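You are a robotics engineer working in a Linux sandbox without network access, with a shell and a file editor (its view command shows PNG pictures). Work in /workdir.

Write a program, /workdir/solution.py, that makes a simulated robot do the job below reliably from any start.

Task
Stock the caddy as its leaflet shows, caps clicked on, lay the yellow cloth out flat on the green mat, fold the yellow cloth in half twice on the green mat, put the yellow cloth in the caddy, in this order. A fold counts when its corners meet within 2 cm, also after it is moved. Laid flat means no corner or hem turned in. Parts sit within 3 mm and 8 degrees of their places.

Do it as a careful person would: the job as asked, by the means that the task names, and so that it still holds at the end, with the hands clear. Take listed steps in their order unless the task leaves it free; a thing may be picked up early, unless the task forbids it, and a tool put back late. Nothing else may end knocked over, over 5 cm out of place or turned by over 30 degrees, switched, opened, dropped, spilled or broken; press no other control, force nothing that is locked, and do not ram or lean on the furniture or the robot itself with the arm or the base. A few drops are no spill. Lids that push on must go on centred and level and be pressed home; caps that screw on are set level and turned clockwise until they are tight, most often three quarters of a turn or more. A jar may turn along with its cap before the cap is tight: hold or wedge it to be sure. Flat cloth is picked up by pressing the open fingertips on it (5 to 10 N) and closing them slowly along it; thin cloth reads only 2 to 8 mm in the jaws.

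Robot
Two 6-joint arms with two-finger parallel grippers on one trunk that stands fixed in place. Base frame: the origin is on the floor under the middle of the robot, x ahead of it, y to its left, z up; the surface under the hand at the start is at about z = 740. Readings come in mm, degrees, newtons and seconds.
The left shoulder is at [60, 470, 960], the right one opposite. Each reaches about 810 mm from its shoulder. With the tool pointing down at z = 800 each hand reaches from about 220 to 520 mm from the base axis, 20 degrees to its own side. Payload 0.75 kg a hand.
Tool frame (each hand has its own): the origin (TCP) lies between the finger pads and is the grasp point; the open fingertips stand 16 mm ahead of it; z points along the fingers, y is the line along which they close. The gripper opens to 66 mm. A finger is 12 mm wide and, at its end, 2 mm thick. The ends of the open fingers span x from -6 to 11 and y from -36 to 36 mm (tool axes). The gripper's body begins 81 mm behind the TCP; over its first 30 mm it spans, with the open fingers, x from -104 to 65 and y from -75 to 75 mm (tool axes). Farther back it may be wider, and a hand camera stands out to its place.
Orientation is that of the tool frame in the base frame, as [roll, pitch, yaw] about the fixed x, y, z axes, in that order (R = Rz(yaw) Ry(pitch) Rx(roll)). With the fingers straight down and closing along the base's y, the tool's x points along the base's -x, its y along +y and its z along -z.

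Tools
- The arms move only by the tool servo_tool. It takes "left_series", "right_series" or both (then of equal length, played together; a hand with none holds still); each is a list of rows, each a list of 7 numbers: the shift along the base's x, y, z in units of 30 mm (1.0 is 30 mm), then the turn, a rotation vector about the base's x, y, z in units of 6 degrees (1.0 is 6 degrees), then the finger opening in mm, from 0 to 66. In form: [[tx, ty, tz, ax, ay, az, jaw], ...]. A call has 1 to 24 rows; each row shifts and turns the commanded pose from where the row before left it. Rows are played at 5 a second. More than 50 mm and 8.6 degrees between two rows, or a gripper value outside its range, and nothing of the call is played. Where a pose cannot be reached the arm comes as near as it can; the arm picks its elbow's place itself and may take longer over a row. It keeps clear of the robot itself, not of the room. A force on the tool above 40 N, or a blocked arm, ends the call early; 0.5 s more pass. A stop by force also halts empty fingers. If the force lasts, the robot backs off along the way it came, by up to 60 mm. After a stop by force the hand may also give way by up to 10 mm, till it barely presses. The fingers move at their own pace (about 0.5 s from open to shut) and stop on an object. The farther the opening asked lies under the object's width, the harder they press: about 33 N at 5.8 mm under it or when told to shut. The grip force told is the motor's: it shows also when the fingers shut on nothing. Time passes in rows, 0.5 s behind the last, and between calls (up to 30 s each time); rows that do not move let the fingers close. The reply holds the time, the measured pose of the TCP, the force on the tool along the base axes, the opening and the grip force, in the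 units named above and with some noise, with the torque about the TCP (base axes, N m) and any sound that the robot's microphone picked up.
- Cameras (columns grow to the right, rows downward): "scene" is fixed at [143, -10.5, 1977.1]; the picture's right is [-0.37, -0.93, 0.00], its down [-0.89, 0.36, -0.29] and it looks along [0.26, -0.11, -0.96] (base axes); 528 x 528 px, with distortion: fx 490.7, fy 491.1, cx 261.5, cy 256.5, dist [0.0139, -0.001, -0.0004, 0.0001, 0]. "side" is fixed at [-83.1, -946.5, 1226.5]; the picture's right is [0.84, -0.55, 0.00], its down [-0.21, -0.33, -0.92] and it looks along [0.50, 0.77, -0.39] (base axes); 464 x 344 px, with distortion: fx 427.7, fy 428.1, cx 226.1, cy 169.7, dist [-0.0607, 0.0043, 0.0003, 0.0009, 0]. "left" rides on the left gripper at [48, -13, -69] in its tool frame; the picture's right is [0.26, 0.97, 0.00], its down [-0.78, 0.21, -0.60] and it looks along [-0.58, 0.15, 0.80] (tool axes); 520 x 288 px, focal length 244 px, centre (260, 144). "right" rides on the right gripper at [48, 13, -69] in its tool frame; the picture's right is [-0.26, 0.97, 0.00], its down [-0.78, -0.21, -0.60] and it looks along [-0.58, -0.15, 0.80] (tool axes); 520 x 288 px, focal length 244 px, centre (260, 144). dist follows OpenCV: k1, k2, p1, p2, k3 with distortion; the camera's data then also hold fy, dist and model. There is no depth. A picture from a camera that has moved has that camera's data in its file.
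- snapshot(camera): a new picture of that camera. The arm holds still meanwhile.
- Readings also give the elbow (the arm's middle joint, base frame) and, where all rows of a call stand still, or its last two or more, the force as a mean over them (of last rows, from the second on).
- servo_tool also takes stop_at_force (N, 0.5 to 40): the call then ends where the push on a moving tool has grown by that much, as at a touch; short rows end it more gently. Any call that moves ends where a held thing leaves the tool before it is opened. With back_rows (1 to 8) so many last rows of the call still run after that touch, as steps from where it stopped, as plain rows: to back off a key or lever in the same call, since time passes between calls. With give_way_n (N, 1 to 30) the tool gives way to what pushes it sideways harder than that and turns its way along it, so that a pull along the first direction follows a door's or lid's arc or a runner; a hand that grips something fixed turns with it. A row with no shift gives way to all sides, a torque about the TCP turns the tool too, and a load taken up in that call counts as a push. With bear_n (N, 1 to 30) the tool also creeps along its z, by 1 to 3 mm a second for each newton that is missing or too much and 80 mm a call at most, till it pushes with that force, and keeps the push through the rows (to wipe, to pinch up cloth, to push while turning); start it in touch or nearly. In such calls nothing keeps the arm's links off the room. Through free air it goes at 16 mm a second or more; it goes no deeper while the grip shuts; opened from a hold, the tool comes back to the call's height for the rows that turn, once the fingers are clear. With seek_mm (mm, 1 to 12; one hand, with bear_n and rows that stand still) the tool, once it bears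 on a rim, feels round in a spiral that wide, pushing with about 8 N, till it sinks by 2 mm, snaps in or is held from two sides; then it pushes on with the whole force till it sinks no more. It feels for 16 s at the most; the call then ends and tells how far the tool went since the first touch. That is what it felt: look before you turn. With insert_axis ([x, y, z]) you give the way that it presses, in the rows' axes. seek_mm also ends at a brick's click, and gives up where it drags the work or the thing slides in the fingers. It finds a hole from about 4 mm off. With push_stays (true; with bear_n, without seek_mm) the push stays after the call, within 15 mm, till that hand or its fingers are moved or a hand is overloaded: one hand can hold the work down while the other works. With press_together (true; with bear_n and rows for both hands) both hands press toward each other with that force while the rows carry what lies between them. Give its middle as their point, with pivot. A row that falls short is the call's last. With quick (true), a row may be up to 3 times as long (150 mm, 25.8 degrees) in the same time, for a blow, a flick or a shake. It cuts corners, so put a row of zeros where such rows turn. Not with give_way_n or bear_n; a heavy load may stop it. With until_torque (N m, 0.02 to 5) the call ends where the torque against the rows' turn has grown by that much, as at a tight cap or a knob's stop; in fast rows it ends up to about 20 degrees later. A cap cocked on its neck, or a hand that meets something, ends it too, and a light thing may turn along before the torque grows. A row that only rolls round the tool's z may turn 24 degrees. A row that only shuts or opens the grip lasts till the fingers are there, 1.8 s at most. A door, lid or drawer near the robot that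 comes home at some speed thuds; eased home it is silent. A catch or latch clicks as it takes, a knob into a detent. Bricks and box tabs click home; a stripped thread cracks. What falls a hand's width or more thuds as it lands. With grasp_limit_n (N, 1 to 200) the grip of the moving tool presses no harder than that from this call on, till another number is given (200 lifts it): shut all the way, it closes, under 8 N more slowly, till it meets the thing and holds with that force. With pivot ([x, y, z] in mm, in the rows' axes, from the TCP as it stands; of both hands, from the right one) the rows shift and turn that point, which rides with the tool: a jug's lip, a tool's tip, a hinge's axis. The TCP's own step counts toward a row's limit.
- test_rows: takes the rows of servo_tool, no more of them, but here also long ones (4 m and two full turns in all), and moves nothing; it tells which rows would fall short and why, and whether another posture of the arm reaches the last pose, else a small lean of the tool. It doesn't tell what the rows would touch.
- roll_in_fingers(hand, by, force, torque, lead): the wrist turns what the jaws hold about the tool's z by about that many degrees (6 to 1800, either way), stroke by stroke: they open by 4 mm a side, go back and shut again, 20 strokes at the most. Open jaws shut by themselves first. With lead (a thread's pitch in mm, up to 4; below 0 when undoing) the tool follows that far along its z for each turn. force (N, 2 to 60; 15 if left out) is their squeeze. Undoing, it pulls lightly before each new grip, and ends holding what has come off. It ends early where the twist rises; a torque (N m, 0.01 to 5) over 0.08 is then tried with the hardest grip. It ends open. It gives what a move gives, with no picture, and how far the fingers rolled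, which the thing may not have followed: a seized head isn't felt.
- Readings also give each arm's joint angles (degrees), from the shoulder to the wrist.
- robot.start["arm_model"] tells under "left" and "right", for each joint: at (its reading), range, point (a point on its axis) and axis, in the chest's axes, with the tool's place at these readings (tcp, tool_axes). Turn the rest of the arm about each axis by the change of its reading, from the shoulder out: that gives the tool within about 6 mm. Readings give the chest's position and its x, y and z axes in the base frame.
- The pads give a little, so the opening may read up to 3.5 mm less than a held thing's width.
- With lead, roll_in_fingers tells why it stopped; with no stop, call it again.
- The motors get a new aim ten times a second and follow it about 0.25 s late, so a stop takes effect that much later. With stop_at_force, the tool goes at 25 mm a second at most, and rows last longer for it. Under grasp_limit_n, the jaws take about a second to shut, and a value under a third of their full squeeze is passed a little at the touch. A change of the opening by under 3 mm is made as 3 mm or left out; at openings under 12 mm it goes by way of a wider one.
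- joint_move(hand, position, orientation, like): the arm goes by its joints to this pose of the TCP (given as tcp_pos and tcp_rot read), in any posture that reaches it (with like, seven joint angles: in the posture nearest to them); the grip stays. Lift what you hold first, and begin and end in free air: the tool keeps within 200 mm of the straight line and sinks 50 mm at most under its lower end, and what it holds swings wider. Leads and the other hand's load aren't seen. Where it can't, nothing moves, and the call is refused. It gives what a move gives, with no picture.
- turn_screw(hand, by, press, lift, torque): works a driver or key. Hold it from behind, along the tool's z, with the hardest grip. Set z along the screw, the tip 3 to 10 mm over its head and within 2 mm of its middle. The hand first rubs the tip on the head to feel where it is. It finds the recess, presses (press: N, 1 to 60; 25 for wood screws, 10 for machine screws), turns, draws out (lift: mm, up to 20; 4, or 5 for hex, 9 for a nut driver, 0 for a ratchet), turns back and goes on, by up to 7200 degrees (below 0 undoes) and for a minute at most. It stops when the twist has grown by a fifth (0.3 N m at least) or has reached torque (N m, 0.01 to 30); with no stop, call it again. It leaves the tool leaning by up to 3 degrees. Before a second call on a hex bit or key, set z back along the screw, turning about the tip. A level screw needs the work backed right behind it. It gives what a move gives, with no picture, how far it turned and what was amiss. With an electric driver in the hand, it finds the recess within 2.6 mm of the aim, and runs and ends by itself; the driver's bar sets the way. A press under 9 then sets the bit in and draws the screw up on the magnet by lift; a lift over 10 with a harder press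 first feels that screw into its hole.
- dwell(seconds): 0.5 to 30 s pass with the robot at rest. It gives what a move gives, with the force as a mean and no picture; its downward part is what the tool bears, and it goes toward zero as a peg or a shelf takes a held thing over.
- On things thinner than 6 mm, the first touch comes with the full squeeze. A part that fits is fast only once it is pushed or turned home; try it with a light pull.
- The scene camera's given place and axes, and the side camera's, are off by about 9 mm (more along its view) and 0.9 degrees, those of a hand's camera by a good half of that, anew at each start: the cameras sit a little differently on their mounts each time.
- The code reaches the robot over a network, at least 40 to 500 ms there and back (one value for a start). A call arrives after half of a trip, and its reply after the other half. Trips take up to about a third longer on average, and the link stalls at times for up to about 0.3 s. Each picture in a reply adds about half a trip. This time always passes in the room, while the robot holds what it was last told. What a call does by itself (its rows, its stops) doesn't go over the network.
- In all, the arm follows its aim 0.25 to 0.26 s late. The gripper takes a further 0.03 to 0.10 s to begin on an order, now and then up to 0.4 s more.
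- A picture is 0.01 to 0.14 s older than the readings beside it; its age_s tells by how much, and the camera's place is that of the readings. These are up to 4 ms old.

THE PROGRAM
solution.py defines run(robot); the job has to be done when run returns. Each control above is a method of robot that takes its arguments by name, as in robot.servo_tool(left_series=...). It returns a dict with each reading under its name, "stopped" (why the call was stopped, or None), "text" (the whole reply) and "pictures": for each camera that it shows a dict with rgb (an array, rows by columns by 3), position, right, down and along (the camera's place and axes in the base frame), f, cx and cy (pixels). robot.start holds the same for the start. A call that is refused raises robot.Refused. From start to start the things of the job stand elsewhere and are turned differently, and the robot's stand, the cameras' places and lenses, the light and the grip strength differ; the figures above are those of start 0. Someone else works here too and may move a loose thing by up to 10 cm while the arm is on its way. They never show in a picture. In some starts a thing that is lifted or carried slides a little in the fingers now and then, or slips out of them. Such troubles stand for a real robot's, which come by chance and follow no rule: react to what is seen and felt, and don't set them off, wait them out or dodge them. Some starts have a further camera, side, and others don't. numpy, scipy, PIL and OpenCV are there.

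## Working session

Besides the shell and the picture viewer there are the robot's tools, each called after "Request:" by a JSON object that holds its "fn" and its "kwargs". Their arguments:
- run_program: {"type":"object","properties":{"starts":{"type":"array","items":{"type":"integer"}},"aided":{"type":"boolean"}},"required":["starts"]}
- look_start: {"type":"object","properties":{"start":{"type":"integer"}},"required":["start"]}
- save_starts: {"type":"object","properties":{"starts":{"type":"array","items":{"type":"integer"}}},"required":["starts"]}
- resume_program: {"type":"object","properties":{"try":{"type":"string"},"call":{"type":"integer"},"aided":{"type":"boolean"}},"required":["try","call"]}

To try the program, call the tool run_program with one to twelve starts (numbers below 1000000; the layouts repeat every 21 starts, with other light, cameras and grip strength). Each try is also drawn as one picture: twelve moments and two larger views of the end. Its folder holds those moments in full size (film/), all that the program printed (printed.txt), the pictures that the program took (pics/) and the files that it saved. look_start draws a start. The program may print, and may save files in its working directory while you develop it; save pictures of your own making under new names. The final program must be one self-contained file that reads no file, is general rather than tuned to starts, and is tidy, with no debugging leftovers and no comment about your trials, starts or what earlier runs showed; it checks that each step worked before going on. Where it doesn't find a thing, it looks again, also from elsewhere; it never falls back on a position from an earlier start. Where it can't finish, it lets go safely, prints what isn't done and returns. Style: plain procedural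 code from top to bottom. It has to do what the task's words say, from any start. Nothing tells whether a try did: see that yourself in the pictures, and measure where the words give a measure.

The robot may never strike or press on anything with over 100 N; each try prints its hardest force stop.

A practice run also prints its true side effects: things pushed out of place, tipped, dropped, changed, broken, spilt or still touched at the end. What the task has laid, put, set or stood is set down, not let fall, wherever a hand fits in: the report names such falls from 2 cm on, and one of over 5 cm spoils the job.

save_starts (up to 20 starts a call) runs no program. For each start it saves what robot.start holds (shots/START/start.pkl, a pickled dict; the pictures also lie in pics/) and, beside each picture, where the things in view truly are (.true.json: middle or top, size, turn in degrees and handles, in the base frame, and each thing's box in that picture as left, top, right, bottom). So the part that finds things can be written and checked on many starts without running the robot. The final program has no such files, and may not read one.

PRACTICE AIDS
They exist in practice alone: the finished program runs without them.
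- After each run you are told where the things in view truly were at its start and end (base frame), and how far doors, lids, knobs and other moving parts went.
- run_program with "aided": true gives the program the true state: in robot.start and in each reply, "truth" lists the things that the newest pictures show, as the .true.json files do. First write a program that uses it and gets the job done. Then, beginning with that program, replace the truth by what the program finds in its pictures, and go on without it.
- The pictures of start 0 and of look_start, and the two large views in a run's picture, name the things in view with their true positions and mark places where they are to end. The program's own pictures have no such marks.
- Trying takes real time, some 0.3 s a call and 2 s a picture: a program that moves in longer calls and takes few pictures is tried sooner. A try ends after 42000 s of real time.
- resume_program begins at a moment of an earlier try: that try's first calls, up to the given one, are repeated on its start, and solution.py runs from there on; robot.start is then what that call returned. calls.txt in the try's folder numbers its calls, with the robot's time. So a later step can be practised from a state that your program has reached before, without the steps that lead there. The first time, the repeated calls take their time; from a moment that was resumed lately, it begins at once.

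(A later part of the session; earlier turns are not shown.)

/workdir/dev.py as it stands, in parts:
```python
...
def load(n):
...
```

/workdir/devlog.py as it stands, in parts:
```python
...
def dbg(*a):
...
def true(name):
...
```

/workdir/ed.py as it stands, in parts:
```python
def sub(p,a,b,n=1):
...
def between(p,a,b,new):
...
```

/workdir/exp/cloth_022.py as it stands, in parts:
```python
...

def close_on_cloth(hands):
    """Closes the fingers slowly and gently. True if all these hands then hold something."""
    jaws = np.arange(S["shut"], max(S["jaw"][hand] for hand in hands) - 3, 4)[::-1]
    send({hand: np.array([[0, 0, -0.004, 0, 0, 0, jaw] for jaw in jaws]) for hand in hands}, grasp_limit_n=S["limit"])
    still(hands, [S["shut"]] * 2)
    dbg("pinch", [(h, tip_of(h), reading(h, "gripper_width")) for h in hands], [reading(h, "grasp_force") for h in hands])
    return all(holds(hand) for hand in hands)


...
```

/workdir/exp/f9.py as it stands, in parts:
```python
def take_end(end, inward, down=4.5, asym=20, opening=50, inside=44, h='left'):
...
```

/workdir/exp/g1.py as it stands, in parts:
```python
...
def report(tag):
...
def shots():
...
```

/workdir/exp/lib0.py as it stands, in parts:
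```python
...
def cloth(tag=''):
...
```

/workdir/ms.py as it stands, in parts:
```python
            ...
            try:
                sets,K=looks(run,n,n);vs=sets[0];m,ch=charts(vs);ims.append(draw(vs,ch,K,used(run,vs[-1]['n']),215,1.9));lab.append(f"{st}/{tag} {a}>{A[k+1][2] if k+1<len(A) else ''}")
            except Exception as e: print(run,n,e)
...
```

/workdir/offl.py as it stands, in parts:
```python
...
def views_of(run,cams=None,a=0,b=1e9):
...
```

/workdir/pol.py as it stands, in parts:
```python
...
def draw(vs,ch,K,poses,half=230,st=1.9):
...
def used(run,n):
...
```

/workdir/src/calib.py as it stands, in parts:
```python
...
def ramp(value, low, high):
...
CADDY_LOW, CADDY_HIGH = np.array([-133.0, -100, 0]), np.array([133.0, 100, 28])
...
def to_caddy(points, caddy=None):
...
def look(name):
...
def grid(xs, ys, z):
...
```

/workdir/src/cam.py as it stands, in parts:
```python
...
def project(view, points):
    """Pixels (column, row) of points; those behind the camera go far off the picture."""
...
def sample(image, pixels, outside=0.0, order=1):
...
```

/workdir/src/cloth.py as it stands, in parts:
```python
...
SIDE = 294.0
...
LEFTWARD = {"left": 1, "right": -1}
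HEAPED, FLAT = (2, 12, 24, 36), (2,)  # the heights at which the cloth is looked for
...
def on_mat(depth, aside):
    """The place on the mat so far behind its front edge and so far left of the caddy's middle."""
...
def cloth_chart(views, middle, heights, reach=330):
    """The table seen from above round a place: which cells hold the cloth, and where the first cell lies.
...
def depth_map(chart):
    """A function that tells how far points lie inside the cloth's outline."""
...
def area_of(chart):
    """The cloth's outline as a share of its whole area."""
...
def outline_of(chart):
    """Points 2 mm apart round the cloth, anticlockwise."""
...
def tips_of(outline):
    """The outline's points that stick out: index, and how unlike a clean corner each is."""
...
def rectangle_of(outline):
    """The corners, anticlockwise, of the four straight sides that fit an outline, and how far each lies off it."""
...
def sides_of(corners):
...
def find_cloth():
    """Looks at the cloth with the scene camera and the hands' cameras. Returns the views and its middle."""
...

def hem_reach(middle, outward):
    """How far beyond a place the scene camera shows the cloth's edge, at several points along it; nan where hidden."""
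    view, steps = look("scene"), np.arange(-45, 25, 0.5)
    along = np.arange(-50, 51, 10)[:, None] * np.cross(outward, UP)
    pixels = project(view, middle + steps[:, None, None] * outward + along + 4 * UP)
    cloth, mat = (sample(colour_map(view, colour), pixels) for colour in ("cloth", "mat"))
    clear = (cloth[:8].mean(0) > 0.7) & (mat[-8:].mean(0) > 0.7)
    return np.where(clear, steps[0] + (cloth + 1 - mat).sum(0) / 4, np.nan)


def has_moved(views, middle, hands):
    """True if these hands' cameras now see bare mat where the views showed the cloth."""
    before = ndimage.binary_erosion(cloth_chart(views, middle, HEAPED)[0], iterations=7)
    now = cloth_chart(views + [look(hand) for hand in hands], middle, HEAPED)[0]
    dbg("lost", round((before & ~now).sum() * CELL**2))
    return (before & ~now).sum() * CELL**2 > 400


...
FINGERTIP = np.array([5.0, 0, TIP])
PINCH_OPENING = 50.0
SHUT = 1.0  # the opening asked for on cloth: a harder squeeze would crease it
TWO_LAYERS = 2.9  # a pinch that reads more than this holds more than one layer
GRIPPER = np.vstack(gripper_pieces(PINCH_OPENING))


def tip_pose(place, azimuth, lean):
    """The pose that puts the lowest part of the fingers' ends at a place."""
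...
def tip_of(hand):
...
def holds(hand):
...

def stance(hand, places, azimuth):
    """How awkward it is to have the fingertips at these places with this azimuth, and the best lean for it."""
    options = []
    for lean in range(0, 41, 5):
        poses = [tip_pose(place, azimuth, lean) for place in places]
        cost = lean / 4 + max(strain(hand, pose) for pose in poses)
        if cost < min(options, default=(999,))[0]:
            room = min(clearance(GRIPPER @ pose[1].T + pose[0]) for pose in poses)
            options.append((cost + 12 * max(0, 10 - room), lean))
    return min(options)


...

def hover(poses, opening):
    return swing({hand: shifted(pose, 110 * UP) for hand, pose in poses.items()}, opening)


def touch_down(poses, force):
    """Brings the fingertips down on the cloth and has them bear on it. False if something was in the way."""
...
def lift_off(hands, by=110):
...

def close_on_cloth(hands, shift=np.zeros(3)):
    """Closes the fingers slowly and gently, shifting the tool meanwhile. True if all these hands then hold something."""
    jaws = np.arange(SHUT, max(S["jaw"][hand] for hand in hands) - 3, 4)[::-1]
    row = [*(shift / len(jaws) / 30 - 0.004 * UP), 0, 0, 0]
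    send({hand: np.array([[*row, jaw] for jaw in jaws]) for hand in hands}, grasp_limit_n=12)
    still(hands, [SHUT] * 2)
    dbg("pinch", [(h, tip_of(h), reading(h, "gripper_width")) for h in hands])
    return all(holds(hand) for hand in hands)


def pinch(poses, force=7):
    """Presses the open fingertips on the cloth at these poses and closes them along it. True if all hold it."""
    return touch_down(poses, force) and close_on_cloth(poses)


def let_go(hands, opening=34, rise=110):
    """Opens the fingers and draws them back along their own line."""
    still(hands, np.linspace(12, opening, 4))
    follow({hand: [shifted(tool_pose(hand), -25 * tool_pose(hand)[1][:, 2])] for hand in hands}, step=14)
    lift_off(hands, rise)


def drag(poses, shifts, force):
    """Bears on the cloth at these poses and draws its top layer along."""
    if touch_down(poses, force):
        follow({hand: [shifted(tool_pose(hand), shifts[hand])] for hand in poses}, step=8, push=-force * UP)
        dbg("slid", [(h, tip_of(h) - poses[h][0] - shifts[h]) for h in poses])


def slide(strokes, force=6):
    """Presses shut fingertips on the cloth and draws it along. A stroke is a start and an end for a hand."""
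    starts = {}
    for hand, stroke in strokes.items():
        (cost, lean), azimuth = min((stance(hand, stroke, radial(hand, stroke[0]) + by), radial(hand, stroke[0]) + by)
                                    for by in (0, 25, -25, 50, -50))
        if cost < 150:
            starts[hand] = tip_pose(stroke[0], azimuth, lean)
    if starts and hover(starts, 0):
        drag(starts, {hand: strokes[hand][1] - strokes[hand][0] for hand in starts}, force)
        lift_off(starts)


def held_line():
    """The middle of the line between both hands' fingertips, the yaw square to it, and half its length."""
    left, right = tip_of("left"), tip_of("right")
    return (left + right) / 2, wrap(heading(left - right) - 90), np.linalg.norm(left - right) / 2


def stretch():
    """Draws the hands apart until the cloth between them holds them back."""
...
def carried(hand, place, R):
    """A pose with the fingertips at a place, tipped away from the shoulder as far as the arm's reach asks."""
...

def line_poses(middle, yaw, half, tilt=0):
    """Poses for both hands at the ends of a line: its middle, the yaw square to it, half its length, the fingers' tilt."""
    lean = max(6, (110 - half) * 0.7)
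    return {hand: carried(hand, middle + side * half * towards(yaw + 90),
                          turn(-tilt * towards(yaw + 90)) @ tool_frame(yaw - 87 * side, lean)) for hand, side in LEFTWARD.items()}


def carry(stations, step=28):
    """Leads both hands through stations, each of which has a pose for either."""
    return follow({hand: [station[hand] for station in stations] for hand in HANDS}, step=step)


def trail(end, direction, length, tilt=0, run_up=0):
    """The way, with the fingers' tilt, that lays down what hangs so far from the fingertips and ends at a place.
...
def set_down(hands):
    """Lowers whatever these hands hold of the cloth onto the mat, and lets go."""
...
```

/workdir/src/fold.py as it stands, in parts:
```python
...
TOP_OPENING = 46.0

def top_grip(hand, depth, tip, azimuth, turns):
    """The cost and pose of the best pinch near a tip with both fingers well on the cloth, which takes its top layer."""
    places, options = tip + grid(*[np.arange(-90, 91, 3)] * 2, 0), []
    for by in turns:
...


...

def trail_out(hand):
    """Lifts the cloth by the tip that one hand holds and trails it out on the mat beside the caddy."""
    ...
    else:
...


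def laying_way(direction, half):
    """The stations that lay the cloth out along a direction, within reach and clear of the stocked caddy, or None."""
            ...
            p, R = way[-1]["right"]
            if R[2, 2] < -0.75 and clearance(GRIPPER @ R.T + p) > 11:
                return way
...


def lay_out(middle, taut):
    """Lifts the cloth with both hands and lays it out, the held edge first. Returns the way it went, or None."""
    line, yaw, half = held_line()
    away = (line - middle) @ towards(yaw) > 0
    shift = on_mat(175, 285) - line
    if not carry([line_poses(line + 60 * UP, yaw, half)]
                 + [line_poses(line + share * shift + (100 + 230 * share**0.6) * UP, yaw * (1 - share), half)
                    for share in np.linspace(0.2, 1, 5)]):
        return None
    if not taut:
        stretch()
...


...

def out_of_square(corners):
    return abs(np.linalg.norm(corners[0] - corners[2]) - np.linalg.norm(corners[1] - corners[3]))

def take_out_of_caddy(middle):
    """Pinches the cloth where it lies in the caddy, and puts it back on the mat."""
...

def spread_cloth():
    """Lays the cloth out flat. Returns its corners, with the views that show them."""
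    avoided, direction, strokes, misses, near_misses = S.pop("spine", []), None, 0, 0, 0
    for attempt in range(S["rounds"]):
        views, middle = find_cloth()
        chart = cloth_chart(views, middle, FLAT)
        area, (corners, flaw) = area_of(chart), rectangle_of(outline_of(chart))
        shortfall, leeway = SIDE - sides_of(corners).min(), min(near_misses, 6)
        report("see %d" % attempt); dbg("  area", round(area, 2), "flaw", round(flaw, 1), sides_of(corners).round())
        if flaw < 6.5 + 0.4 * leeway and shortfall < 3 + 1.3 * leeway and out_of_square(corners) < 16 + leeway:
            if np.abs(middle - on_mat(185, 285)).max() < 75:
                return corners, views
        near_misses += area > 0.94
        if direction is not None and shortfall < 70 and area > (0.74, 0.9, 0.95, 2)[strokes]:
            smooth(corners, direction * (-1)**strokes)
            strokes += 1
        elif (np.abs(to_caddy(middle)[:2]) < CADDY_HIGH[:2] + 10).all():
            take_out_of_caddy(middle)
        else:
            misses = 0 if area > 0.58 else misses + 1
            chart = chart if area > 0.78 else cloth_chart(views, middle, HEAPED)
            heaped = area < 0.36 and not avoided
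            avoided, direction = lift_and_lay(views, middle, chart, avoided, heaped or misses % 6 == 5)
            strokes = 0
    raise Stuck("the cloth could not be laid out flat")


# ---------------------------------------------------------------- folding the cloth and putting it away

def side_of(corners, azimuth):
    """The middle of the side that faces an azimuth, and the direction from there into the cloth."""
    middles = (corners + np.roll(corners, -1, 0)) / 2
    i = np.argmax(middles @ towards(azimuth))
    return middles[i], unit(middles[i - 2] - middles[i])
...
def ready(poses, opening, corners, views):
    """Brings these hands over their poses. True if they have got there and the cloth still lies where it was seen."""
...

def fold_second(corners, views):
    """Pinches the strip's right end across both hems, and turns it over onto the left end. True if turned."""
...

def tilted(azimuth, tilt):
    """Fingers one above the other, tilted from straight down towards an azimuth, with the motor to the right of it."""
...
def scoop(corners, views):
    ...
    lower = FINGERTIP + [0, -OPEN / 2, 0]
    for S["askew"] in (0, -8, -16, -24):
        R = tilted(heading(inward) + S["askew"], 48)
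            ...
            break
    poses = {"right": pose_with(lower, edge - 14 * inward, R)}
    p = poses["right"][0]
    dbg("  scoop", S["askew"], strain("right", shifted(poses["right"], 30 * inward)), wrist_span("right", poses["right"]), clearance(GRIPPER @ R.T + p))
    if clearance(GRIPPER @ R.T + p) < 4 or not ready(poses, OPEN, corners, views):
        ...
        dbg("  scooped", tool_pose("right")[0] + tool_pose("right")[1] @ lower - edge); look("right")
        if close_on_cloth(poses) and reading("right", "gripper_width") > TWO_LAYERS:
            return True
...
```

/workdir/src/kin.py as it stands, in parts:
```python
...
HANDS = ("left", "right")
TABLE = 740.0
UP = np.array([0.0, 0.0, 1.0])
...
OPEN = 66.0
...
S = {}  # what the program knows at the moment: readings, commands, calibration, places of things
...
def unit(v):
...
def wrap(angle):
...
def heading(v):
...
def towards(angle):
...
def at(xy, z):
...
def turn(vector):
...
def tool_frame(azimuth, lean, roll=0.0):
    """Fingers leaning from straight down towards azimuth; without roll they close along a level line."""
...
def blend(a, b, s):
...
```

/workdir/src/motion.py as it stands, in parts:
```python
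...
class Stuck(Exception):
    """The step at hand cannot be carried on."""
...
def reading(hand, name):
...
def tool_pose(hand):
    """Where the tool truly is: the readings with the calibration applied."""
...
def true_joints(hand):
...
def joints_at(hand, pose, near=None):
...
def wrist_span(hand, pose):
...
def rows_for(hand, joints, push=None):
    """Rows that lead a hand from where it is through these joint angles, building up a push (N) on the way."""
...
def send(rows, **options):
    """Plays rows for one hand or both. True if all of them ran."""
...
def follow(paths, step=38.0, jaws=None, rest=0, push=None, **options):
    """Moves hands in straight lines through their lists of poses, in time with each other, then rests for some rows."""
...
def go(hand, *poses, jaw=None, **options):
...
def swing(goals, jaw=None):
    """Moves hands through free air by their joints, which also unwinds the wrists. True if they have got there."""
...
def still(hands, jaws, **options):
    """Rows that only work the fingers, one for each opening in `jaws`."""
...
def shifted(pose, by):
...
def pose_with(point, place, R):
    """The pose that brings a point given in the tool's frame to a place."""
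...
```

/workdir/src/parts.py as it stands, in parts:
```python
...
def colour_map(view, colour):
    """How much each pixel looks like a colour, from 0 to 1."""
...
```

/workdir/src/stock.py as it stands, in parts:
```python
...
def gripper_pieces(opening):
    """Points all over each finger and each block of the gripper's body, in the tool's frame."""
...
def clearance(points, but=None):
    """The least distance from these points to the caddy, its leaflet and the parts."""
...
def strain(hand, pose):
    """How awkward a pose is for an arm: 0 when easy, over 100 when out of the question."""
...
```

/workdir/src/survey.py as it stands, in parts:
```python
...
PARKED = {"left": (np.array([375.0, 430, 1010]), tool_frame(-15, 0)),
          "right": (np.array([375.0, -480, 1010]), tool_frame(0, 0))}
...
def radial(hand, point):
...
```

```bash
cd /workdir && for s in 41 25; do grep -n -A32 "FOLD1" runs/032_start$s/dbg.txt | cut -c1-200 | head -30; done; cat exp/f4.py | head -30; grep -n -A12 "pinched" runs/036_start6/dbg.txt | cut -c1-160 | head
```

```text
187:[432 727s] FOLD1 [[429, 266, 741], [435, -20, 741], [435, -23, 744], [433, 269, 753]] 0.51 753.0 [65.9, 65.6]
188-[432 727s]   area 0 flaw 6.2 [150. 295. 153. 302.] [[288.0, -28.0], [438.0, -24.0], [437.0, 271.0], [284.0, 273.0]]
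189-[435 735s] lost 0
190-[442 749s] pinch [('left', array([366.7,  -1.1, 740.7]), 3.8)]
191-[443 749s] pinched [[425, 265, 741], [425, -23, 741], [420, -32, 755], [430, 256, 750]] 0.47 763.0 [3.8, 65.6]
192-[443 749s]   drawn -9.5 free 262.0 travel 234.9 lean 0 [ 3.8 25.2  0. ]
193-[446 754s] over [[425, 265, 741], [419, 213, 781], [426, 231, 768], [430, 257, 750]] 0.24 800.0 [3.8, 65.6]
194-[446 754s]   tip [-5.  -9.8 26.3]
195-[454 767s] FOLD2 [[426, 265, 741], [417, 280, 747], [422, 314, 749], [432, 261, 745]] 0.28 762.0 [65.9, 65.6]
196-[454 767s]   area 0 flaw 5.4 [153. 173. 141. 153.] [[285.0, 168.0], [439.0, 174.0], [420.0, 346.0], [281.0, 321.0]]
197-[454 767s]   scoop -24 213.4961469373199 562.2702425131482 165.3918988590891
198-[457 774s] lost 0
199-[462 782s] STOP stopped in row 3 (right hand): the force on the tool passed its limit at 40 N (the readings are from after the stop); the commanded pose is now the measured one []
200-[463 783s] STOP None [('right hand out of reach, approached as far as the arm can', 'row 5 (row 5: joint 2 at its end (1 is at the shoulder); short by 5.0 mm and 0.0 degrees)')]
201-[463 783s]   scooped [ 7.5 11.7  4.2]
202-[466 790s] pinch [('right', array([367.2, 206.2, 761.4]), 3.2)]
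203-[467 790s]   caddy [4. 4. 0.] 0.88
204-[470 795s] hang [[525, -81, 741], [519, -54, 757], [521, -26, 756], [520, -85, 746]] 0.21 831.0 [65.9, 3.5]
205-[473 800s] laid [[555, -275, 745], [557, -173, 759], [552, -165, 770], [535, -269, 748]] 0.3 791.0 [65.9, 3.2]
206-[473 800s]   tip [-26.4 -55.8  36.1]
207-[481 811s] FOLD2 [[556, -273, 745], [557, -173, 759], [552, -165, 770], [535, -268, 748]] 0.31 782.0 [65.9, 65.9]
208-[481 811s]   area 0 flaw 12.9 [147. 214. 149. 197.] [[400.0, -351.0], [545.0, -369.0], [559.0, -156.0], [410.0, -155.0]]
209-[481 811s] fold: AGAIN
210-[486 820s] see 0 [[556, -273, 745], [557, -173, 759], [552, -165, 770], [535, -268, 748]] 0.31 782.0 [65.9, 65.9]
211-[486 820s]   area 0.36 flaw 12.1 [150. 206. 151. 198.]
212-[494 844s] pinch [('right', array([ 483.8, -265.4,  749.2]), 5.7)]
213-[506 867s] see 1 [[437, -5, 782], [389, 10, 744], [416, 6, 741], [422, -6, 797]] 0.14 808.0 [65.9, 65.9]
214-[506 867s]   area 0.13 flaw 17.8 [ 90. 155.  75. 120.]
215-[506 867s]   hem 260 None
216-[506 867s]   grips [('left', array([415., -19.]), -53)]
221:[497 741s] FOLD1 [[428, -30, 742], [428, -28, 741], [421, 267, 741], [420, 261, 743]] 0.52 753.0 [65.5, 65.5]
222-[497 741s]   area 0 flaw 8.7 [149. 300. 151. 300.] [[280.0, -33.0], [429.0, -32.0], [427.0, 268.0], [276.0, 267.0]]
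223-[500 747s] lost 0
224-[507 759s] pinch [('left', array([360. , -12. , 742.1]), 5.7)]
225-[508 759s] pinched [[415, -43, 741], [422, -27, 741], [411, 259, 741], [417, 238, 741]] 0.47 766.0 [5.7, 65.5]
226-[508 759s]   drawn -12.3 free 265.6 travel 242.2 lean 5 [ 5.6 20.4  0. ]
227-[511 764s] over [[412, 210, 783], [430, 97, 741], [411, 259, 741], [417, 238, 741]] 0.28 785.0 [2.3, 65.5]
228-[511 764s]   tip [-7.8 -5.4 20.6]
229-[519 775s] FOLD2 [[413, 263, 758], [430, 97, 742], [411, 259, 741], [417, 238, 741]] 0.29 779.0 [65.8, 65.5]
230-[519 775s]   area 0 flaw 13.8 [171. 210. 141. 134.] [[279.0, 106.0], [443.0, 60.0], [412.0, 267.0], [274.0, 240.0]]
231-[519 775s]   scoop 0 5.478659956583709 517.6525443221527 105.29267111110576
232-[522 782s] lost 0
233-[528 789s]   scooped [ 3.5 21.6 -0.2]
234-[531 801s] pinch [('right', array([343.9, 136.2, 757.2]), 5.7)]
235-[532 801s]   caddy [4. 4. 0.] 0.88
236-[535 804s] hang [[512, 9, 749], [535, -129, 759], [514, 11, 741], [527, -10, 741]] 0.23 849.0 [65.8, 5.5]
237-[538 808s] laid [[533, -183, 760], [566, -325, 745], [537, -176, 745], [548, -198, 745]] 0.28 808.0 [65.8, 5.5]
238-[538 808s]   tip [-28.7 -56.5  36.1]
239-[546 818s] FOLD2 [[533, -183, 761], [569, -325, 745], [536, -176, 745], [548, -198, 745]] 0.3 793.0 [65.8, 66.0]
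240-[546 818s]   area 0 flaw 11.3 [155. 185. 142. 170.] [[405.0, -354.0], [560.0, -357.0], [542.0, -173.0], [400.0, -183.0]]
241-[546 818s] fold: AGAIN
242-[551 824s] see 0 [[533, -183, 761], [569, -325, 745], [536, -176, 745], [548, -198, 745]] 0.3 793.0 [65.8, 66.0]
243-[551 824s]   area 0.32 flaw 8.1 [157. 188. 146. 171.]
244-[559 842s] pinch [('right', array([ 480.8, -269.9,  747.7]), 0.0)]
245-[568 852s] see 1 [[533, -183, 760], [569, -325, 745], [536, -176, 745], [548, -198, 745]] 0.3 793.0 [65.8, 65.5]
246-[568 852s]   area 0.32 flaw 7.3 [158. 187. 146. 172.]
247-[576 870s] pinch [('right', array([ 479.8, -269.2,  746.1]), 0.0)]
248-[585 880s] see 2 [[531, -183, 760], [569, -325, 745], [534, -176, 745], [546, -199, 745]] 0.3 793.0 [65.8, 65.8]
249-[585 880s]   area 0.32 flaw 8.0 [162. 187. 145. 173.]
250-[593 897s] pinch [('right', array([ 477.3, -271.7,  746. ]), 0.0)]
def tp(place, tilt): return carried('left', place, turn([tilt, 0, 0]) @ tool_frame(0, 0))
def take_end(cs):
    edge, inward = side_of(cs, 90)
    pose = tip_pose(edge + 19 * inward, heading(inward) + 90, 0)
    swing({'right': PARKED['right']}); hover({'left': pose}, PINCH_OPENING); pinch({'left': pose}); report('pinched'); shots()
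    return at(tip_of('left'), TABLE)
Y = towards(90)
def far_end():
    c = corners(); return c[np.argsort(c[:, 2])[:2]].mean(0)
def direct(cs):
    p = take_end(cs); q = p + 280 * Y
    go('left', tp(p + 20 * Y + 14 * UP, 0), tp(q + 14 * UP, 0), step=24); shots(); report('pulled')
    arc = [tp(q - s * 202 * Y + z * UP, t) for s, z, t in ((.08, 40, 10), (.28, 72, 25), (.5, 80, 40), (.72, 66, 50), (.9, 38, 50), (1, 18, 50))]
    go('left', *arc[:3], step=18); shots(); report('mid')
    go('left', *arc[3:], step=18); shots(); report('over')
    still(['left'], [8, 14, 14]); shots(); report('open')
    go('left', shifted(tool_pose('left'), -55 * Y), step=12); shots(); report('swept'); lift_off(['left'])
def option_a(cs):
    p = take_end(cs); e = at([p[0], 120], TABLE)
    go('left', tp(p + 100 * UP, 0), tp(p + 60 * Y + 275 * UP, 0), tp(e + 300 * Y + 275 * UP, 0), step=26); shots(); report('hang')
    go('left', *[tp(e + b * Y + z * UP, 0) for b, z in ((290, 245), (200, 215), (90, 150), (0, 100))], step=22); shots(); report('half')
    f = at(far_end(), TABLE); f[0] = p[0]
    go('left', *[tp(f - b * Y + z * UP, t) for b, z, t in ((120, 88, 0), (75, 62, -10), (32, 42, -20))], step=16); shots(); report('over')
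    go('left', tp(f - 44 * Y + 18 * UP, -20), step=10); shots(); report('down')
    let_go(['left'])
def run(robot):
    restore(robot); n = KNOWN['start']
    cs, views = see('FOLD1', (6,))
    {3: direct, 6: option_a}[n](cs)
    cs, views = see('FOLD2', (10,))
1:[8 169s] pinched [[447, -130, 741], [420, 150, 769], [434, 150, 783], [450, -127, 744]] 0.46 783.0 [3.0, 65.5] 
2-[8 169s] tip [  5.7 -37.4   2.3]
3-[13 173s] hang [[449, 220, 765], [432, 262, 1041], [444, 248, 1049], [436, 231, 762]] 0.07 1049.0 [3.0, 65.5] 
4-[16 176s] half [[449, 227, 744], [427, 73, 834], [431, 57, 829], [435, 235, 741]] 0.24 851.0 [3.0, 65.5] 
5-[16 176s] tip [381.9  83.9 829.3]
6-[19 179s] over [[449, 227, 743], [427, 185, 774], [435, 177, 774], [435, 235, 741]] 0.21 788.0 [3.0, 65.5] 
7-[19 179s] tip [382.2 197.  763.3]
8-[25 186s] FOLD2 [[449, 227, 743], [431, 180, 768], [437, 169, 766], [435, 235, 741]] 0.21 787.0 [66.0, 65.5] 
```

```bash
cd /workdir && grep -n "CADDY_HIGH\s*=\|CADDY_LOW\s*=\|TRAY_MIDDLE\s*=\|^HOLES" src/*.py; python3 - <<'E'
import json,glob,numpy as np
for d in sorted(glob.glob('shots/*'),key=lambda s:int(s.split('/')[1]))[:21]:
    T={}
    for f in glob.glob(d+'/**/*.true.json',recursive=True):
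        j=json.load(open(f))
        for t in (j if isinstance(j,list) else j.get('things',[])): T[t['name']]=t
    c=T.get('white cleaning caddy');m=[t for n,t in T.items() if 'mat' in n];cl=T.get('yellow cloth')
    print(d,c and (np.round(c['centre'][:2]),c.get('turn')),m and (np.round(m[0].get('centre',m[0].get('top'))[:2]),m[0].get('size'),m[0].get('turn')),cl and np.round(cl['centre'][:2]))
E
```

```text
src/calib.py:32:CADDY_LOW, CADDY_HIGH = np.array([-133.0, -100, 0]), np.array([133.0, 100, 28])
src/calib.py:34:TRAY_MIDDLE = np.array([-29.0, 0, 4])
src/stock.py:4:HOLES = {"bottle": (101.5, 69.5), "tube": (101.5, 21.7), "brush": (101.5, -20), "puffer": (101.5, -67.3)}
shots/0 (array([ 500., -310.]), None) (array([575., -34.]), [997.0, 633.0], None) [ 494. -137.]
shots/1 (array([ 500., -260.]), None) (array([574.,  16.]), [997.0, 633.0], None) [509. -32.]
shots/2 (array([ 500., -210.]), None) (array([574.,  65.]), [997.0, 633.0], None) [538.  10.]
shots/3 (array([ 550., -260.]), None) (array([624.,  15.]), [997.0, 633.0], None) [565.   8.]
shots/4 (array([ 500., -260.]), None) (array([574.,  15.]), [997.0, 633.0], None) [511. -10.]
shots/5 (array([ 500., -260.]), None) (array([574.,  15.]), [997.0, 633.0], None) [481.  24.]
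shots/6 (array([ 500., -260.]), None) (array([574.,  15.]), [997.0, 633.0], None) [506.  65.]
shots/7 (array([ 500., -260.]), None) (array([574.,  15.]), [997.0, 633.0], None) [488.   7.]
shots/8 (array([ 500., -260.]), None) (array([574.,  16.]), [997.0, 633.0], None) [438.  36.]
shots/9 (array([ 500., -260.]), None) (array([574.,  15.]), [997.0, 633.0], None) [485. -70.]
shots/10 (array([ 500., -260.]), None) (array([574.,  15.]), [997.0, 633.0], None) [424.  20.]
shots/11 (array([ 500., -160.]), None) (array([574., 115.]), [997.0, 633.0], None) [474.  16.]
shots/12 (array([ 500., -260.]), None) (array([574.,  15.]), [997.0, 633.0], None) [445.  11.]
shots/13 (array([ 500., -260.]), None) (array([574.,  15.]), [997.0, 633.0], None) [426.   8.]
shots/14 (array([ 500., -260.]), None) (array([574.,  15.]), [997.0, 633.0], None) [555. -43.]
shots/15 (array([ 500., -260.]), None) (array([574.,  15.]), [997.0, 633.0], None) [495. -28.]
shots/16 (array([ 500., -260.]), None) (array([574.,  15.]), [997.0, 633.0], None) [491. -20.]
shots/17 (array([ 500., -260.]), None) [] [541.  -8.]
shots/18 (array([ 500., -310.]), None) [] [546. -69.]
shots/19 (array([ 500., -310.]), None) (array([574., -35.]), [997.0, 633.0], None) [522. -70.]
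```

```bash
cd /workdir && cp src/fold.py exp/fold_032.py && cp src/cloth.py exp/cloth_032.py && cat ed.py && grep -n "def ramp" -A4 src/*.py && grep -n "def grid" -A4 src/*.py && cat > t32.py <<'E'
from offl import *
import offl;offl.QUIET=True
V,K=views_of('runs/032_start41',['scene'],430,433)
print(S['caddy'],S['front'],S['model'])
for h in HANDS: S['model'][h]=np.zeros(9)
lower = FINGERTIP + [0, -OPEN / 2, 0]
for x in (345,380,430):
  print('x',x)
  for y in (90,105,120,135,150,165):
    out=[]
    for tilt in (48,58):
      for ask in (0,-8,-16,-24):
        R=tilted(90+ask,tilt);p=pose_with(lower,at([x,y+30],TABLE),R);q=joints_at('right',p);out.append('%3.0f/%.0f'%(wrist_span('right',p),q[1]))
    e=[]
    for lean in (0,10,20,30):
        p=tip_pose(at([x,y-147+18],TABLE),0,lean);q=joints_at('left',p);e.append('%3.0f/%.0f'%(wrist_span('left',p),q[1]))
    print(y,' '.join(out),' left',' '.join(e))
E
python3 t32.py
```

```text
def sub(p,a,b,n=1):
    s=open(p).read(); assert s.count(a)>=1,(p,a[:50]); open(p,'w').write(s.replace(a,b) if n==0 else s.replace(a,b,n))
def between(p,a,b,new):
    s=open(p).read(); i=s.index(a); j=s.index(b,i) if b else len(s); open(p,'w').write(s[:i]+new+s[j:])
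src/calib.py:11:def ramp(value, low, high):
src/calib.py-12-    return np.clip((value - low) / (high - low), 0, 1)
src/calib.py-13-
src/calib.py-14-
src/calib.py-15-def hue_near(hue, middle, width, soft=4.0):
src/calib.py:121:def grid(xs, ys, z):
src/calib.py-122-    return np.array([[x, y, z] for x in xs for y in ys], float)
src/calib.py-123-
src/calib.py-124-
src/calib.py-125-def caddy_patches(view):
[ 505.23 -260.99   -0.07] 255.68797178968384 {'left': array([-0.99,  0.17, -0.29,  3.53,  1.12, -1.5 ,  8.92, -6.59, -0.88,  0.01, -0.05,  0.13, -2.06,  5.25, -3.59]), 'right': array([  0.  ,  -0.46,   0.66,  -0.11,  -1.93,  -1.91,  -0.  ,   0.  ,   0.41,  -0.44,  -0.31,   0.31,  -0.37,   0.04, -14.  ]), 'scene': array([ -0.48,   0.42,  -0.13,  -0.84,  -3.43, -20.68]), 'side': array([0., 0., 0., 0., 0., 0.])}
x 345
90 539/57 530/56 523/54 520/54 520/57 508/55 500/54 496/53  left 586/65 570/60 555/57 543/56
105 552/60 543/58 536/57 533/56 532/59 521/57 513/56 510/55  left 573/60 556/56 541/54 529/53
120 565/63 556/61 549/59 547/59 545/61 534/59 526/58 523/57  left 560/57 543/53 528/51 515/50
135 578/66 569/64 563/62 560/62 557/64 546/62 539/60 536/60  left 547/54 530/51 514/49 501/48
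150 590/71 582/68 576/66 574/65 570/67 559/64 553/63 550/62  left 535/51 517/48 500/46 487/46
165 604/79 595/73 590/71 587/70 583/71 573/68 566/66 563/65  left 522/49 504/46 487/44 473/44
x 380
90 559/62 548/59 541/58 536/57 540/60 527/58 518/57 513/56  left 604/75 586/65 570/60 556/58
105 571/65 561/62 554/60 549/59 552/63 540/60 531/59 526/58  left 591/67 573/61 556/57 542/55
120 583/68 573/65 566/63 562/62 564/66 552/63 543/61 539/60  left 579/62 560/57 543/54 528/53
135 596/73 586/69 579/67 576/66 576/69 564/66 556/64 552/63  left 567/59 548/54 530/52 515/50
150 608/84 599/75 592/72 589/70 589/73 577/69 569/67 565/66  left 554/56 535/52 517/49 501/48
165 621/83 612/84 605/81 602/77 601/79 590/73 582/70 578/69  left 542/53 522/49 504/47 488/46
x 430
90 589/70 578/67 569/64 563/63 572/67 558/64 547/62 540/60  left 632/79 613/79 594/69 577/64
105 601/76 590/71 581/68 576/66 583/71 569/67 559/64 552/63  left 620/79 600/72 581/64 564/60
120 613/84 602/77 593/72 588/70 594/75 581/70 571/67 564/66  left 608/79 588/66 568/60 551/57
135 625/83 614/84 606/82 601/76 606/86 593/74 583/71 577/69  left 597/69 576/61 556/57 538/55
150 637/83 626/83 618/84 613/84 618/86 605/83 595/76 589/73  left 585/64 564/58 543/54 525/52
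165 649/83 638/83 631/83 626/83 629/86 617/86 607/86 602/80  left 574/61 552/55 531/52 512/50
```

```bash
cd /workdir && cat > e1.py <<'E'
from ed import *
c='src/cloth.py'; f='src/fold.py'
between(c,'def hem_reach(','def has_moved(','''def shows_cloth(places):
    """The share of these places at which the scene camera sees the cloth."""
    view = look("scene")
    return sample(colour_map(view, "cloth"), project(view, places)).mean()


''')
sub(c,'TWO_LAYERS = 2.9  # a pinch that reads more than this holds more than one layer\n','')
between(c,'def stance(','def hover(','''def effort(hand, pose):
    """How awkward a pose is for an arm, and how near the stocked caddy: 0 when easy, over 100 when out of the question."""
    cost = strain(hand, pose) + 6 * max(0, joints_at(hand, pose)[1] - 63)
    return cost if cost > 100 else cost + 12 * max(0, 10 - clearance(GRIPPER @ pose[1].T + pose[0]))


def stance(hand, places, azimuth):
    """How awkward it is to have the fingertips at these places with this azimuth, and the best lean for it."""
    return min((lean / 4 + max(effort(hand, tip_pose(place, azimuth, lean)) for place in places), lean) for lean in range(0, 41, 5))


def keep_apart(poses):
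    """True if the two grippers keep clear of each other at these poses."""
    clouds = [GRIPPER[::3] @ R.T + p for p, R in poses.values()]
    return np.linalg.norm(clouds[0][:, None] - clouds[1], axis=2).min() > 45


''')
between(c,'def pinch(','def let_go(','''def pinch(poses, force=7):
    """Presses the open fingertips on the cloth at these poses and closes them along it. True if all hold it."""
    return touch_down(poses, force) and close_on_cloth(poses)


def shift_with_fingers(hand, shift, jaws, **options):
    """Shifts the tool evenly, keeping its push, while the fingers go through these openings."""
    pose, q = tool_pose(hand), true_joints(hand)
    shares = np.linspace(0, 1, len(jaws) + 1)[1:]
    rows = rows_for(hand, [joints_at(hand, shifted(pose, share * shift), q) for share in shares], S["push"][hand])
    rows[:, 6], S["jaw"][hand] = jaws, jaws[-1]
    send({hand: rows}, **options)


''')
between(c,'def drag(','def held_line(','''def slide(strokes, force=6):
    """Presses shut fingertips on the cloth and draws it along. A stroke is a list of places for a hand."""
    starts = {}
    for hand, stroke in strokes.items():
        (cost, lean), azimuth = min((stance(hand, stroke, radial(hand, stroke[0]) + by), radial(hand, stroke[0]) + by)
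                                    for by in (0, 25, -25, 50, -50))
        if cost < 150:
            starts[hand] = tip_pose(stroke[0], azimuth, lean)
    if starts and hover(starts, 0):
        if touch_down(starts, force):
            follow({hand: [shifted(tool_pose(hand), place - strokes[hand][0]) for place in strokes[hand][1:]] for hand in starts},
                   step=8, push=-force * UP)
            dbg("slid", [(h, tip_of(h) - strokes[h][-1]) for h in starts])
        lift_off(starts)


''')
between(c,'def line_poses(','def carry(','''def line_poses(middle, yaw, half, frames=LEVEL_HOLD):
    """Poses for both hands at the ends of a line (its middle, the yaw square to it, half its length), tipped clear of each other."""
    for by in range(0, 46, 3):
        poses = {hand: carried(hand, middle + side * half * towards(yaw + 90), turn(-side * by * towards(yaw)) @ frames[hand])
                 for hand, side in LEFTWARD.items()}
        if keep_apart(poses):
            break
    return poses


''')
sub(c,'GRIPPER = np.vstack(gripper_pieces(PINCH_OPENING))\n','GRIPPER = np.vstack(gripper_pieces(PINCH_OPENING))\nLEVEL_HOLD = {hand: tool_frame(-87 * side, 6) for hand, side in LEFTWARD.items()}  # for an edge held from left to right\n')
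between(c,'def close_on_cloth(','    still(hands, [SHUT] * 2)','''def close_on_cloth(hands):
    """Closes the fingers slowly and gently. True if all these hands then hold something."""
    jaws = np.arange(SHUT, max(S["jaw"][hand] for hand in hands) - 3, 4)[::-1]
    send({hand: np.array([[*(-0.004 * UP), 0, 0, 0, jaw] for jaw in jaws]) for hand in hands}, grasp_limit_n=12)
''')

between(f,'def top_grip(','def trail_out(','''def top_grips(hand, depth, tip, margin):
    """Pinches near a tip with both fingers well on the cloth, which take its top layer: cost, azimuth and pose of each."""
    places, grips = tip + grid(*[np.arange(-99, 100, 3)] * 2, 0), []
    for azimuth in radial(hand, tip) + np.arange(-120, 121, 15):
        ends = [side * TOP_OPENING / 2 * towards(azimuth + 90) for side in (-1, 1)]
        costs = np.linalg.norm(places - tip, axis=1) + sum(4 * np.maximum(0, margin - depth(places + end)) for end in ends)
        for lean in range(0, 41, 10):
            pose = tip_pose(places[costs.argmin()], azimuth, lean)
            grips.append((effort(hand, pose) + lean / 4 + (costs.min() - 45) / 3, azimuth, pose))
    return [grip for grip in grips if grip[0] < 100]


def tip_costs(outline, avoided):
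    """The outline's tips: index, cost, and how nearly each lies at a place that is to be avoided (0 to 1)."""
    return [(i, cost + 25 * (outline[i, 0] < S["front"] + 6),
             max((ramp(np.linalg.norm((outline[i] - place)[:2]), 105, 75) for place in avoided), default=0))
            for i, cost in tips_of(outline)]


def likely_hems(outline, avoided):
    """Pairs of tips, the likeliest ends of a hem first: cost and both indices."""
    tips, pairs = tip_costs(outline, avoided), []
    for a, cost_a, stale_a in tips:
        for b, cost_b, stale_b in tips:
            line = outline[b] - outline[a]
            length = np.linalg.norm(line)
            if 165 < length < SIDE + 18:
                off = np.cross(np.roll(outline, -a, 0)[:(b - a) % len(outline)] - outline[a], line)[:, 2] / length
                unlike_hem = min(0.7 * off.max() - 0.15 * off.min(), 60) + 0.15 * abs(SIDE - length)
                (least, corner), (most, _) = sorted([(cost_a, a), (cost_b, b)])
                halving = unit(outline[corner - 20] + outline[(corner + 20) % len(outline)] - 2 * outline[corner])
                diagonal = ramp(abs(halving @ line) / length, 0.88, 0.96) * ramp(least, 35, 20)
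                pairs.append((unlike_hem + 1.4 * least + 0.6 * most + 40 * diagonal
                              + 60 * stale_a * stale_b + 14 * (stale_a + stale_b), a, b))
    return sorted(pairs)


def best_pair(chart, avoided, margin):
    """Poses for both hands at the likeliest ends of a hem that they can reach, or None."""
    outline, depth, known, lowest, best = outline_of(chart), depth_map(chart), {}, 260, None
    for cost, *ends in likely_hems(outline, avoided)[:10]:
        for left, right in (ends, ends[::-1]):
            along = unit(outline[right] - outline[left])
            if cost < lowest and along[1] < 0.35:
                options = []
                for (hand, side), i in zip(LEFTWARD.items(), (left, right)):
                    if (hand, i) not in known:
                        known[hand, i] = top_grips(hand, depth, outline[i], margin)
                    options.append([(grip_cost + abs(wrap(azimuth - heading(side * along))) / 6, pose)
                                    for grip_cost, azimuth, pose in known[hand, i]])
                choices = [(cost + 0.4 * (a[0] + b[0]), {"left": a[1], "right": b[1]}) for a in options[0] for b in options[1]]
                lowest, best = next((choice for choice in sorted(choices, key=lambda choice: choice[0])
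                                     if choice[0] < lowest and keep_apart(choice[1])), (lowest, best))
    dbg("  hem", round(lowest), best is not None)
    return best


def best_tip(chart, avoided):
    """The pose for the one hand that best takes a tip of the cloth."""
    outline, depth = outline_of(chart), depth_map(chart)
    options = [(cost + 30 * stale + 0.7 * grip_cost + 60 * (hand == "right"), {hand: pose})
               for i, cost, stale in tip_costs(outline, avoided) for hand in HANDS
               for grip_cost, _, pose in top_grips(hand, depth, outline[i], 18)]
    if not options:
        raise Stuck("the cloth lies out of reach")
    return min(options, key=lambda option: option[0])[1]


def take_tips(poses):
    """Pinches the cloth at these poses, once more with a hand that has missed it. True if all hold it."""
    if not touch_down(poses, 6):
        return False
    close_on_cloth(poses)
    for hand, pose in poses.items():
        if not holds(hand):
            let_go([hand], TOP_OPENING + 8, 5)
            pinch({hand: pose}, 8)
    return all(holds(hand) for hand in poses)


''')
between(f,'def lay_out(','def out_of_square(','''def lay_out(middle):
    """Lifts the cloth with both hands and lays it out, the held edge first. Returns the way it went, or None."""
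    line, yaw, half = held_line()
    away, shift, stations = (line - middle) @ towards(yaw) > 0, on_mat(175, 285) - line, []
    for share in np.linspace(0, 1, 6):
        frames = {hand: blend(tool_pose(hand), (line, LEVEL_HOLD[hand]), share)[1] for hand in HANDS}
        stations.append(line_poses(line + share * shift + (60 + 270 * share**0.5) * UP, yaw * (1 - share), half, frames))
    if not carry(stations):
        return None
    stretch()
    half = held_line()[2]
    direction = towards(0 if away and half < SIDE / 2 and laying_way(towards(0), half) else 180)
    way = laying_way(direction, half)
    return direction if way and carry(way, 26) and all(holds(hand) for hand in HANDS) else None


def smooth(corners, direction):
    """Draws the cloth against a direction by the two corners on that side, which pulls out the hem opposite."""
    pair = sorted(sorted(corners, key=lambda corner: corner @ direction)[:2], key=lambda corner: -corner[1])
    across, strokes = unit(pair[0] - pair[1]), {}
    for (hand, side), corner in zip(LEFTWARD.items(), pair):
        start = corner + 24 * direction - 22 * side * across
        strokes[hand] = start, start - 55 * direction + 10 * side * across
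    slide(strokes)


def rub_corner(corners, outline):
    """Rubs the bluntest corner inwards, which rolls out what is tucked under it, and then outwards."""
    gaps = np.linalg.norm(corners[:, None] - outline, axis=2).min(1)
    corner, gap = corners[gaps.argmax()], gaps.max()
    inward = unit(corners.mean(0) - corner)
    start = corner + (gap + 11) * inward
    stroke = [start, start + (2 * gap + 14) * inward, start - 20 * inward]
    dbg("  rub", gaps.round(), corner.round())
    slide({min(HANDS, key=lambda hand: stance(hand, stroke, radial(hand, start))): stroke}, 4)


def lift_and_lay(views, middle, chart, avoided, one_handed):
    """Takes the cloth by a hem, or else by one tip, and lays it down more open.

    Returns the places to keep off next time, and the direction in which it was laid if both hands did so."""
    poses = not one_handed and best_pair(chart, avoided, 12 if area_of(chart) > 0.56 else 16) or best_tip(chart, avoided)
    dbg("  grips", [(h, (p + R @ FINGERTIP).round()[:2], round(heading(np.cross(R[:, 1], UP)))) for h, (p, R) in poses.items()])
    swing({hand: PARKED[hand] for hand in HANDS if hand not in poses})
    if not hover(poses, TOP_OPENING):
        return avoided + [pose[0] for pose in poses.values()], None
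    if has_moved(views, middle, poses):
        return [], None
    if not take_tips(poses):
        missed = [pose[0] for hand, pose in poses.items() if not holds(hand)]
        let_go(poses)
        return avoided + missed, None
    direction = lay_out(middle) if len(poses) == 2 else None
    if direction is None and not (len(poses) == 1 and trail_out(*poses)):
        dbg("fold: dropped", [reading(h, "gripper_width") for h in HANDS])
        set_down(poses)
        return [], None
    held = [tip_of(hand) for hand in poses]
    let_go(poses)
    return held, direction


''')
between(f,'def spread_cloth(','# ---------------------------------------------------------------- folding','''def spread_cloth():
    """Lays the cloth out flat. Returns its corners, with the views that show them."""
    avoided, direction, strokes, rubs, misses, near_misses = S.pop("spine", []), None, 0, 0, 0, 0
    for attempt in range(60):
        views, middle = find_cloth()
        chart = cloth_chart(views, middle, FLAT)
        area, outline = area_of(chart), outline_of(chart)
        corners, flaw = rectangle_of(outline)
        shortfall, leeway = SIDE - sides_of(corners).min(), min(near_misses, 7)
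        report("see %d" % attempt); dbg("  area", round(area, 2), "flaw", round(flaw, 1), sides_of(corners).round())
        square = shortfall < 6 + leeway and out_of_square(corners) < 25 + leeway
        if square and flaw < 7.5 + 1.3 * leeway and np.abs(middle - on_mat(185, 285)).max() < 75:
            return corners, views
        if LOG.t > S["until"]: break
        near_misses += area > 0.94
        if area > 0.9 and shortfall < 12 and flaw > 7.5 and rubs < 2 and (strokes or direction is None):
            rub_corner(corners, outline)
            rubs += 1
        elif direction is not None and shortfall < 70 and area > (0.74, 0.88, 0.88, 2)[strokes]:
            smooth(corners, direction * (-1)**strokes)
            strokes += 1
        elif (np.abs(to_caddy(middle)[:2]) < CADDY_HIGH[:2] + 10).all():
            take_out_of_caddy(middle)
        else:
            misses = 0 if area > 0.58 else misses + 1
            chart = chart if area > 0.78 else cloth_chart(views, middle, HEAPED)
            heaped = area < 0.4 and not avoided
            avoided, direction = lift_and_lay(views, middle, chart, avoided, heaped or misses % 7 == 6)
            strokes = rubs = 0
    raise Stuck("the cloth could not be laid out flat")


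''')
between(f,'    line, yaw, half = held_line()\n    end = at(','    shots()\n    if laid','''    line, yaw, half = held_line()
    end = at([S["front"] + 50, max(110, S["caddy"][1] + 278)], TABLE)
    way = [line_poses(place, 0, half + 1, {hand: turn([0, -tilt, 0]) @ LEVEL_HOLD[hand] for hand in HANDS})
           for place, tilt in trail(end, towards(180), 125, 20, 70)]
    level = {hand: turn(yaw * UP) @ LEVEL_HOLD[hand] for hand in HANDS}
    laid = (carry([line_poses(line + height * UP, yaw, half + 1, level) for height in (80, 165)] + way[:1], 24)
            and carry(way[1:], 20) and all(holds(hand) for hand in HANDS))
''')
between(f,'def fold_second(','def tilted(','''def take_end(pose, along):
    """Sweeps both hems of the strip's end with the outer finger against the inner one. True if the left hand holds cloth."""
    if not touch_down({"left": pose}, 2):
        return False
    shift_with_fingers("left", 20 * along - UP, np.arange(SHUT, END_OPENING - 3, 4)[::-1], grasp_limit_n=200)
    still(["left"], [SHUT] * 2)
    dbg("pinch", [("left", tip_of("left"), reading("left", "gripper_width"))])
    return holds("left")


def fold_second(corners, views):
    """Takes the strip's right end by both hems and turns it over onto the left end. True if turned."""
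    (end, along), far = side_of(corners, -90), side_of(corners, 90)[0]
    across = np.cross(along, UP)
    place = end + (END_BITE - END_OPENING / 2) * along + 6 * across
    cost, lean = stance("left", [place], heading(across))
    p, R = tip_pose(place + 2 * UP, heading(across), lean)
    pose = pose_with(FINGERTIP, p + R @ FINGERTIP, turn(4.5 * across) @ R)
    if cost > 150 or not ready({"left": pose}, END_OPENING, corners, views):
        return False
    if not take_end(pose, along):
        let_go(["left"])
        return False
    start, goal = at(tip_of("left"), TABLE), far - S["lead"] * along + 6 * across
    report("pinched"); dbg("  lean", lean, "tip", (start - end).round(1), "end", end.round(), "far", far.round())
    arc = [carried("left", start + share * (goal - start) + height * UP, turn(-tilt * across) @ R)
           for share, height, tilt in ((0.08, 40, 10), (0.28, 72, 25), (0.5, 80, 40), (0.72, 66, 50), (0.9, 38, 50), (1, 20, 50))]
    bared = np.array([end + a * along + b * across for a in range(10, 46, 5) for b in range(-55, 56, 10)])
    both = go("left", *arc[:3], step=18) and holds("left") and shows_cloth(bared) < 0.25
    report("mid"); dbg("  left behind", shows_cloth(bared))
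    if not (both and go("left", *arc[3:], step=18) and go("left", arc[-1]) and holds("left")):
        dbg("fold: back")
        go("left", *arc[2::-1], shifted(pose, 14 * UP), step=18)
        let_go(["left"])
        return False
    shots(); look("left"); report("over"); dbg("  tip", tip_of("left"), tip_of("left") - goal)
    shift_with_fingers("left", -20 * tool_pose("left")[1][:, 1], (11, 21, 31, 41))
    report("open")
    go("left", shifted(tool_pose("left"), 55 * along), step=12)
    lift_off(["left"])
    return True


''')
sub(f,'def side_of(','END_OPENING, END_BITE = 56.0, 46.0  # the opening at the strip\'s end, and how much of the strip lies between the fingers\n\n\ndef side_of(')
sub(f,'putting it away\n\n','putting it away\n\n')
between(f,'    for S["askew"] in','    poses = {"right": pose_with(lower, edge - 14','''    S["askew"], tilt = min(((by, tilt) for by in (0, -8, -16, -24) for tilt in (48, 56)), key=lambda way: way[1] - way[0] / 3
                           + effort("right", pose_with(lower, edge + 30 * inward, tilted(heading(inward) + way[0], way[1]))))
    R = tilted(heading(inward) + S["askew"], tilt)
''')
sub(f,'dbg("  scoop", S["askew"],','dbg("  scoop", S["askew"], tilt,')
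sub(f,'if close_on_cloth(poses) and reading("right", "gripper_width") > TWO_LAYERS:','if close_on_cloth(poses) and reading("right", "gripper_width") > 2.9:')
E
python3 e1.py && sed -n 1,12p src/stock.py && grep -n "TWO_LAYERS\|hands_apart\|hem_reach\|top_grip(\|drag(" src/*.py; python3 - <<'E'
import numpy as np
exec(open('/workdir/src/kin.py').read())
print(turn([0,0,0]),tool_frame(0,0)[:,1],turn(-50*towards(0))@tool_frame(0,0))
print(heading(np.cross(tool_frame(30,10)[:,1],UP)))
E
```

```text
# ---------------------------------------------------------------- stocking the caddy

HOLES = {"bottle": (101.5, 69.5), "tube": (101.5, 21.7), "brush": (101.5, -20), "puffer": (101.5, -67.3)}
CLOSES = {"lid": "tube", "cap": "bottle"}
SEAT_HEIGHT = {"bottle": 4, "tube": 4, "brush": 4, "puffer": 4, "lid": 76, "cap": 90}  # of the foot, over the mat
ENTRY_HEIGHT = {"bottle": 26, "tube": 26, "brush": 26, "puffer": 26, "lid": 87, "cap": 110}
GRIP_HEIGHT = {"bottle": 60, "tube": 60, "brush": 62, "puffer": 50, "lid": 10, "cap": 12}
GRIP_FORCE = {"bottle": 25, "tube": 20, "brush": 25, "puffer": 28, "lid": 28, "cap": 28}
SQUEEZED = {"puffer": (31, 72)}  # heights between which the grip changes a part's outline
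PAD = np.array([4.0, 0, 8])  # the middle of the pads, in the tool's frame
CARRY_HEIGHT = 122.0
[[1. 0. 0.]
 [0. 1. 0.]
 [0. 0. 1.]] [0. 1. 0.] [[-1.          0.          0.        ]
 [ 0.          0.64278761 -0.76604444]
 [ 0.         -0.76604444 -0.64278761]]
29.999999999999996
```

```bash
cd /workdir && python3 - <<'E'
from ed import *
f='src/fold.py'
sub(f,'R[2, 2] < -0.75','R[2, 2] < -0.68')
sub(f,'''def rub_corner(corners, outline):
    """Rubs the bluntest corner inwards, which rolls out what is tucked under it, and then outwards."""
    gaps = np.linalg.norm(corners[:, None] - outline, axis=2).min(1)
''','''def rub_corner(corners, gaps):
    """Rubs the bluntest corner inwards, which rolls out what is tucked under it, and then outwards."""
''')
sub(f,'''        if area > 0.9 and shortfall < 12 and flaw > 7.5 and rubs < 2 and (strokes or direction is None):
            rub_corner(corners, outline)''','''        gaps = np.linalg.norm(corners[:, None] - outline, axis=2).min(1)
        if area > 0.9 and shortfall < 12 and gaps.max() > 7.5 and rubs < 2 and (strokes or direction is None):
            rub_corner(corners, gaps)''')
sub('ms.py',"ims.append(draw(vs,ch,K,used(run,vs[-1]['n']),215,1.9))","ims.append(draw(vs,ch,K,(best_pair(ch,[],12 if area_of(ch)>.56 else 16) if os.environ.get('NEW') else used(run,vs[-1]['n'])),215,1.9))")
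E
time NEW=1 python3 ms.py 0.55 0.8 022 032; cp v/a.jpg v/b.jpg; time NEW=1 TAGS="1 2" python3 ms.py 0.28 0.549 022 032
```

```text
23
36
real	0m27.195s
user	0m24.106s
sys	0m1.880s

real	0m41.641s
user	0m38.890s
sys	0m1.878s
```

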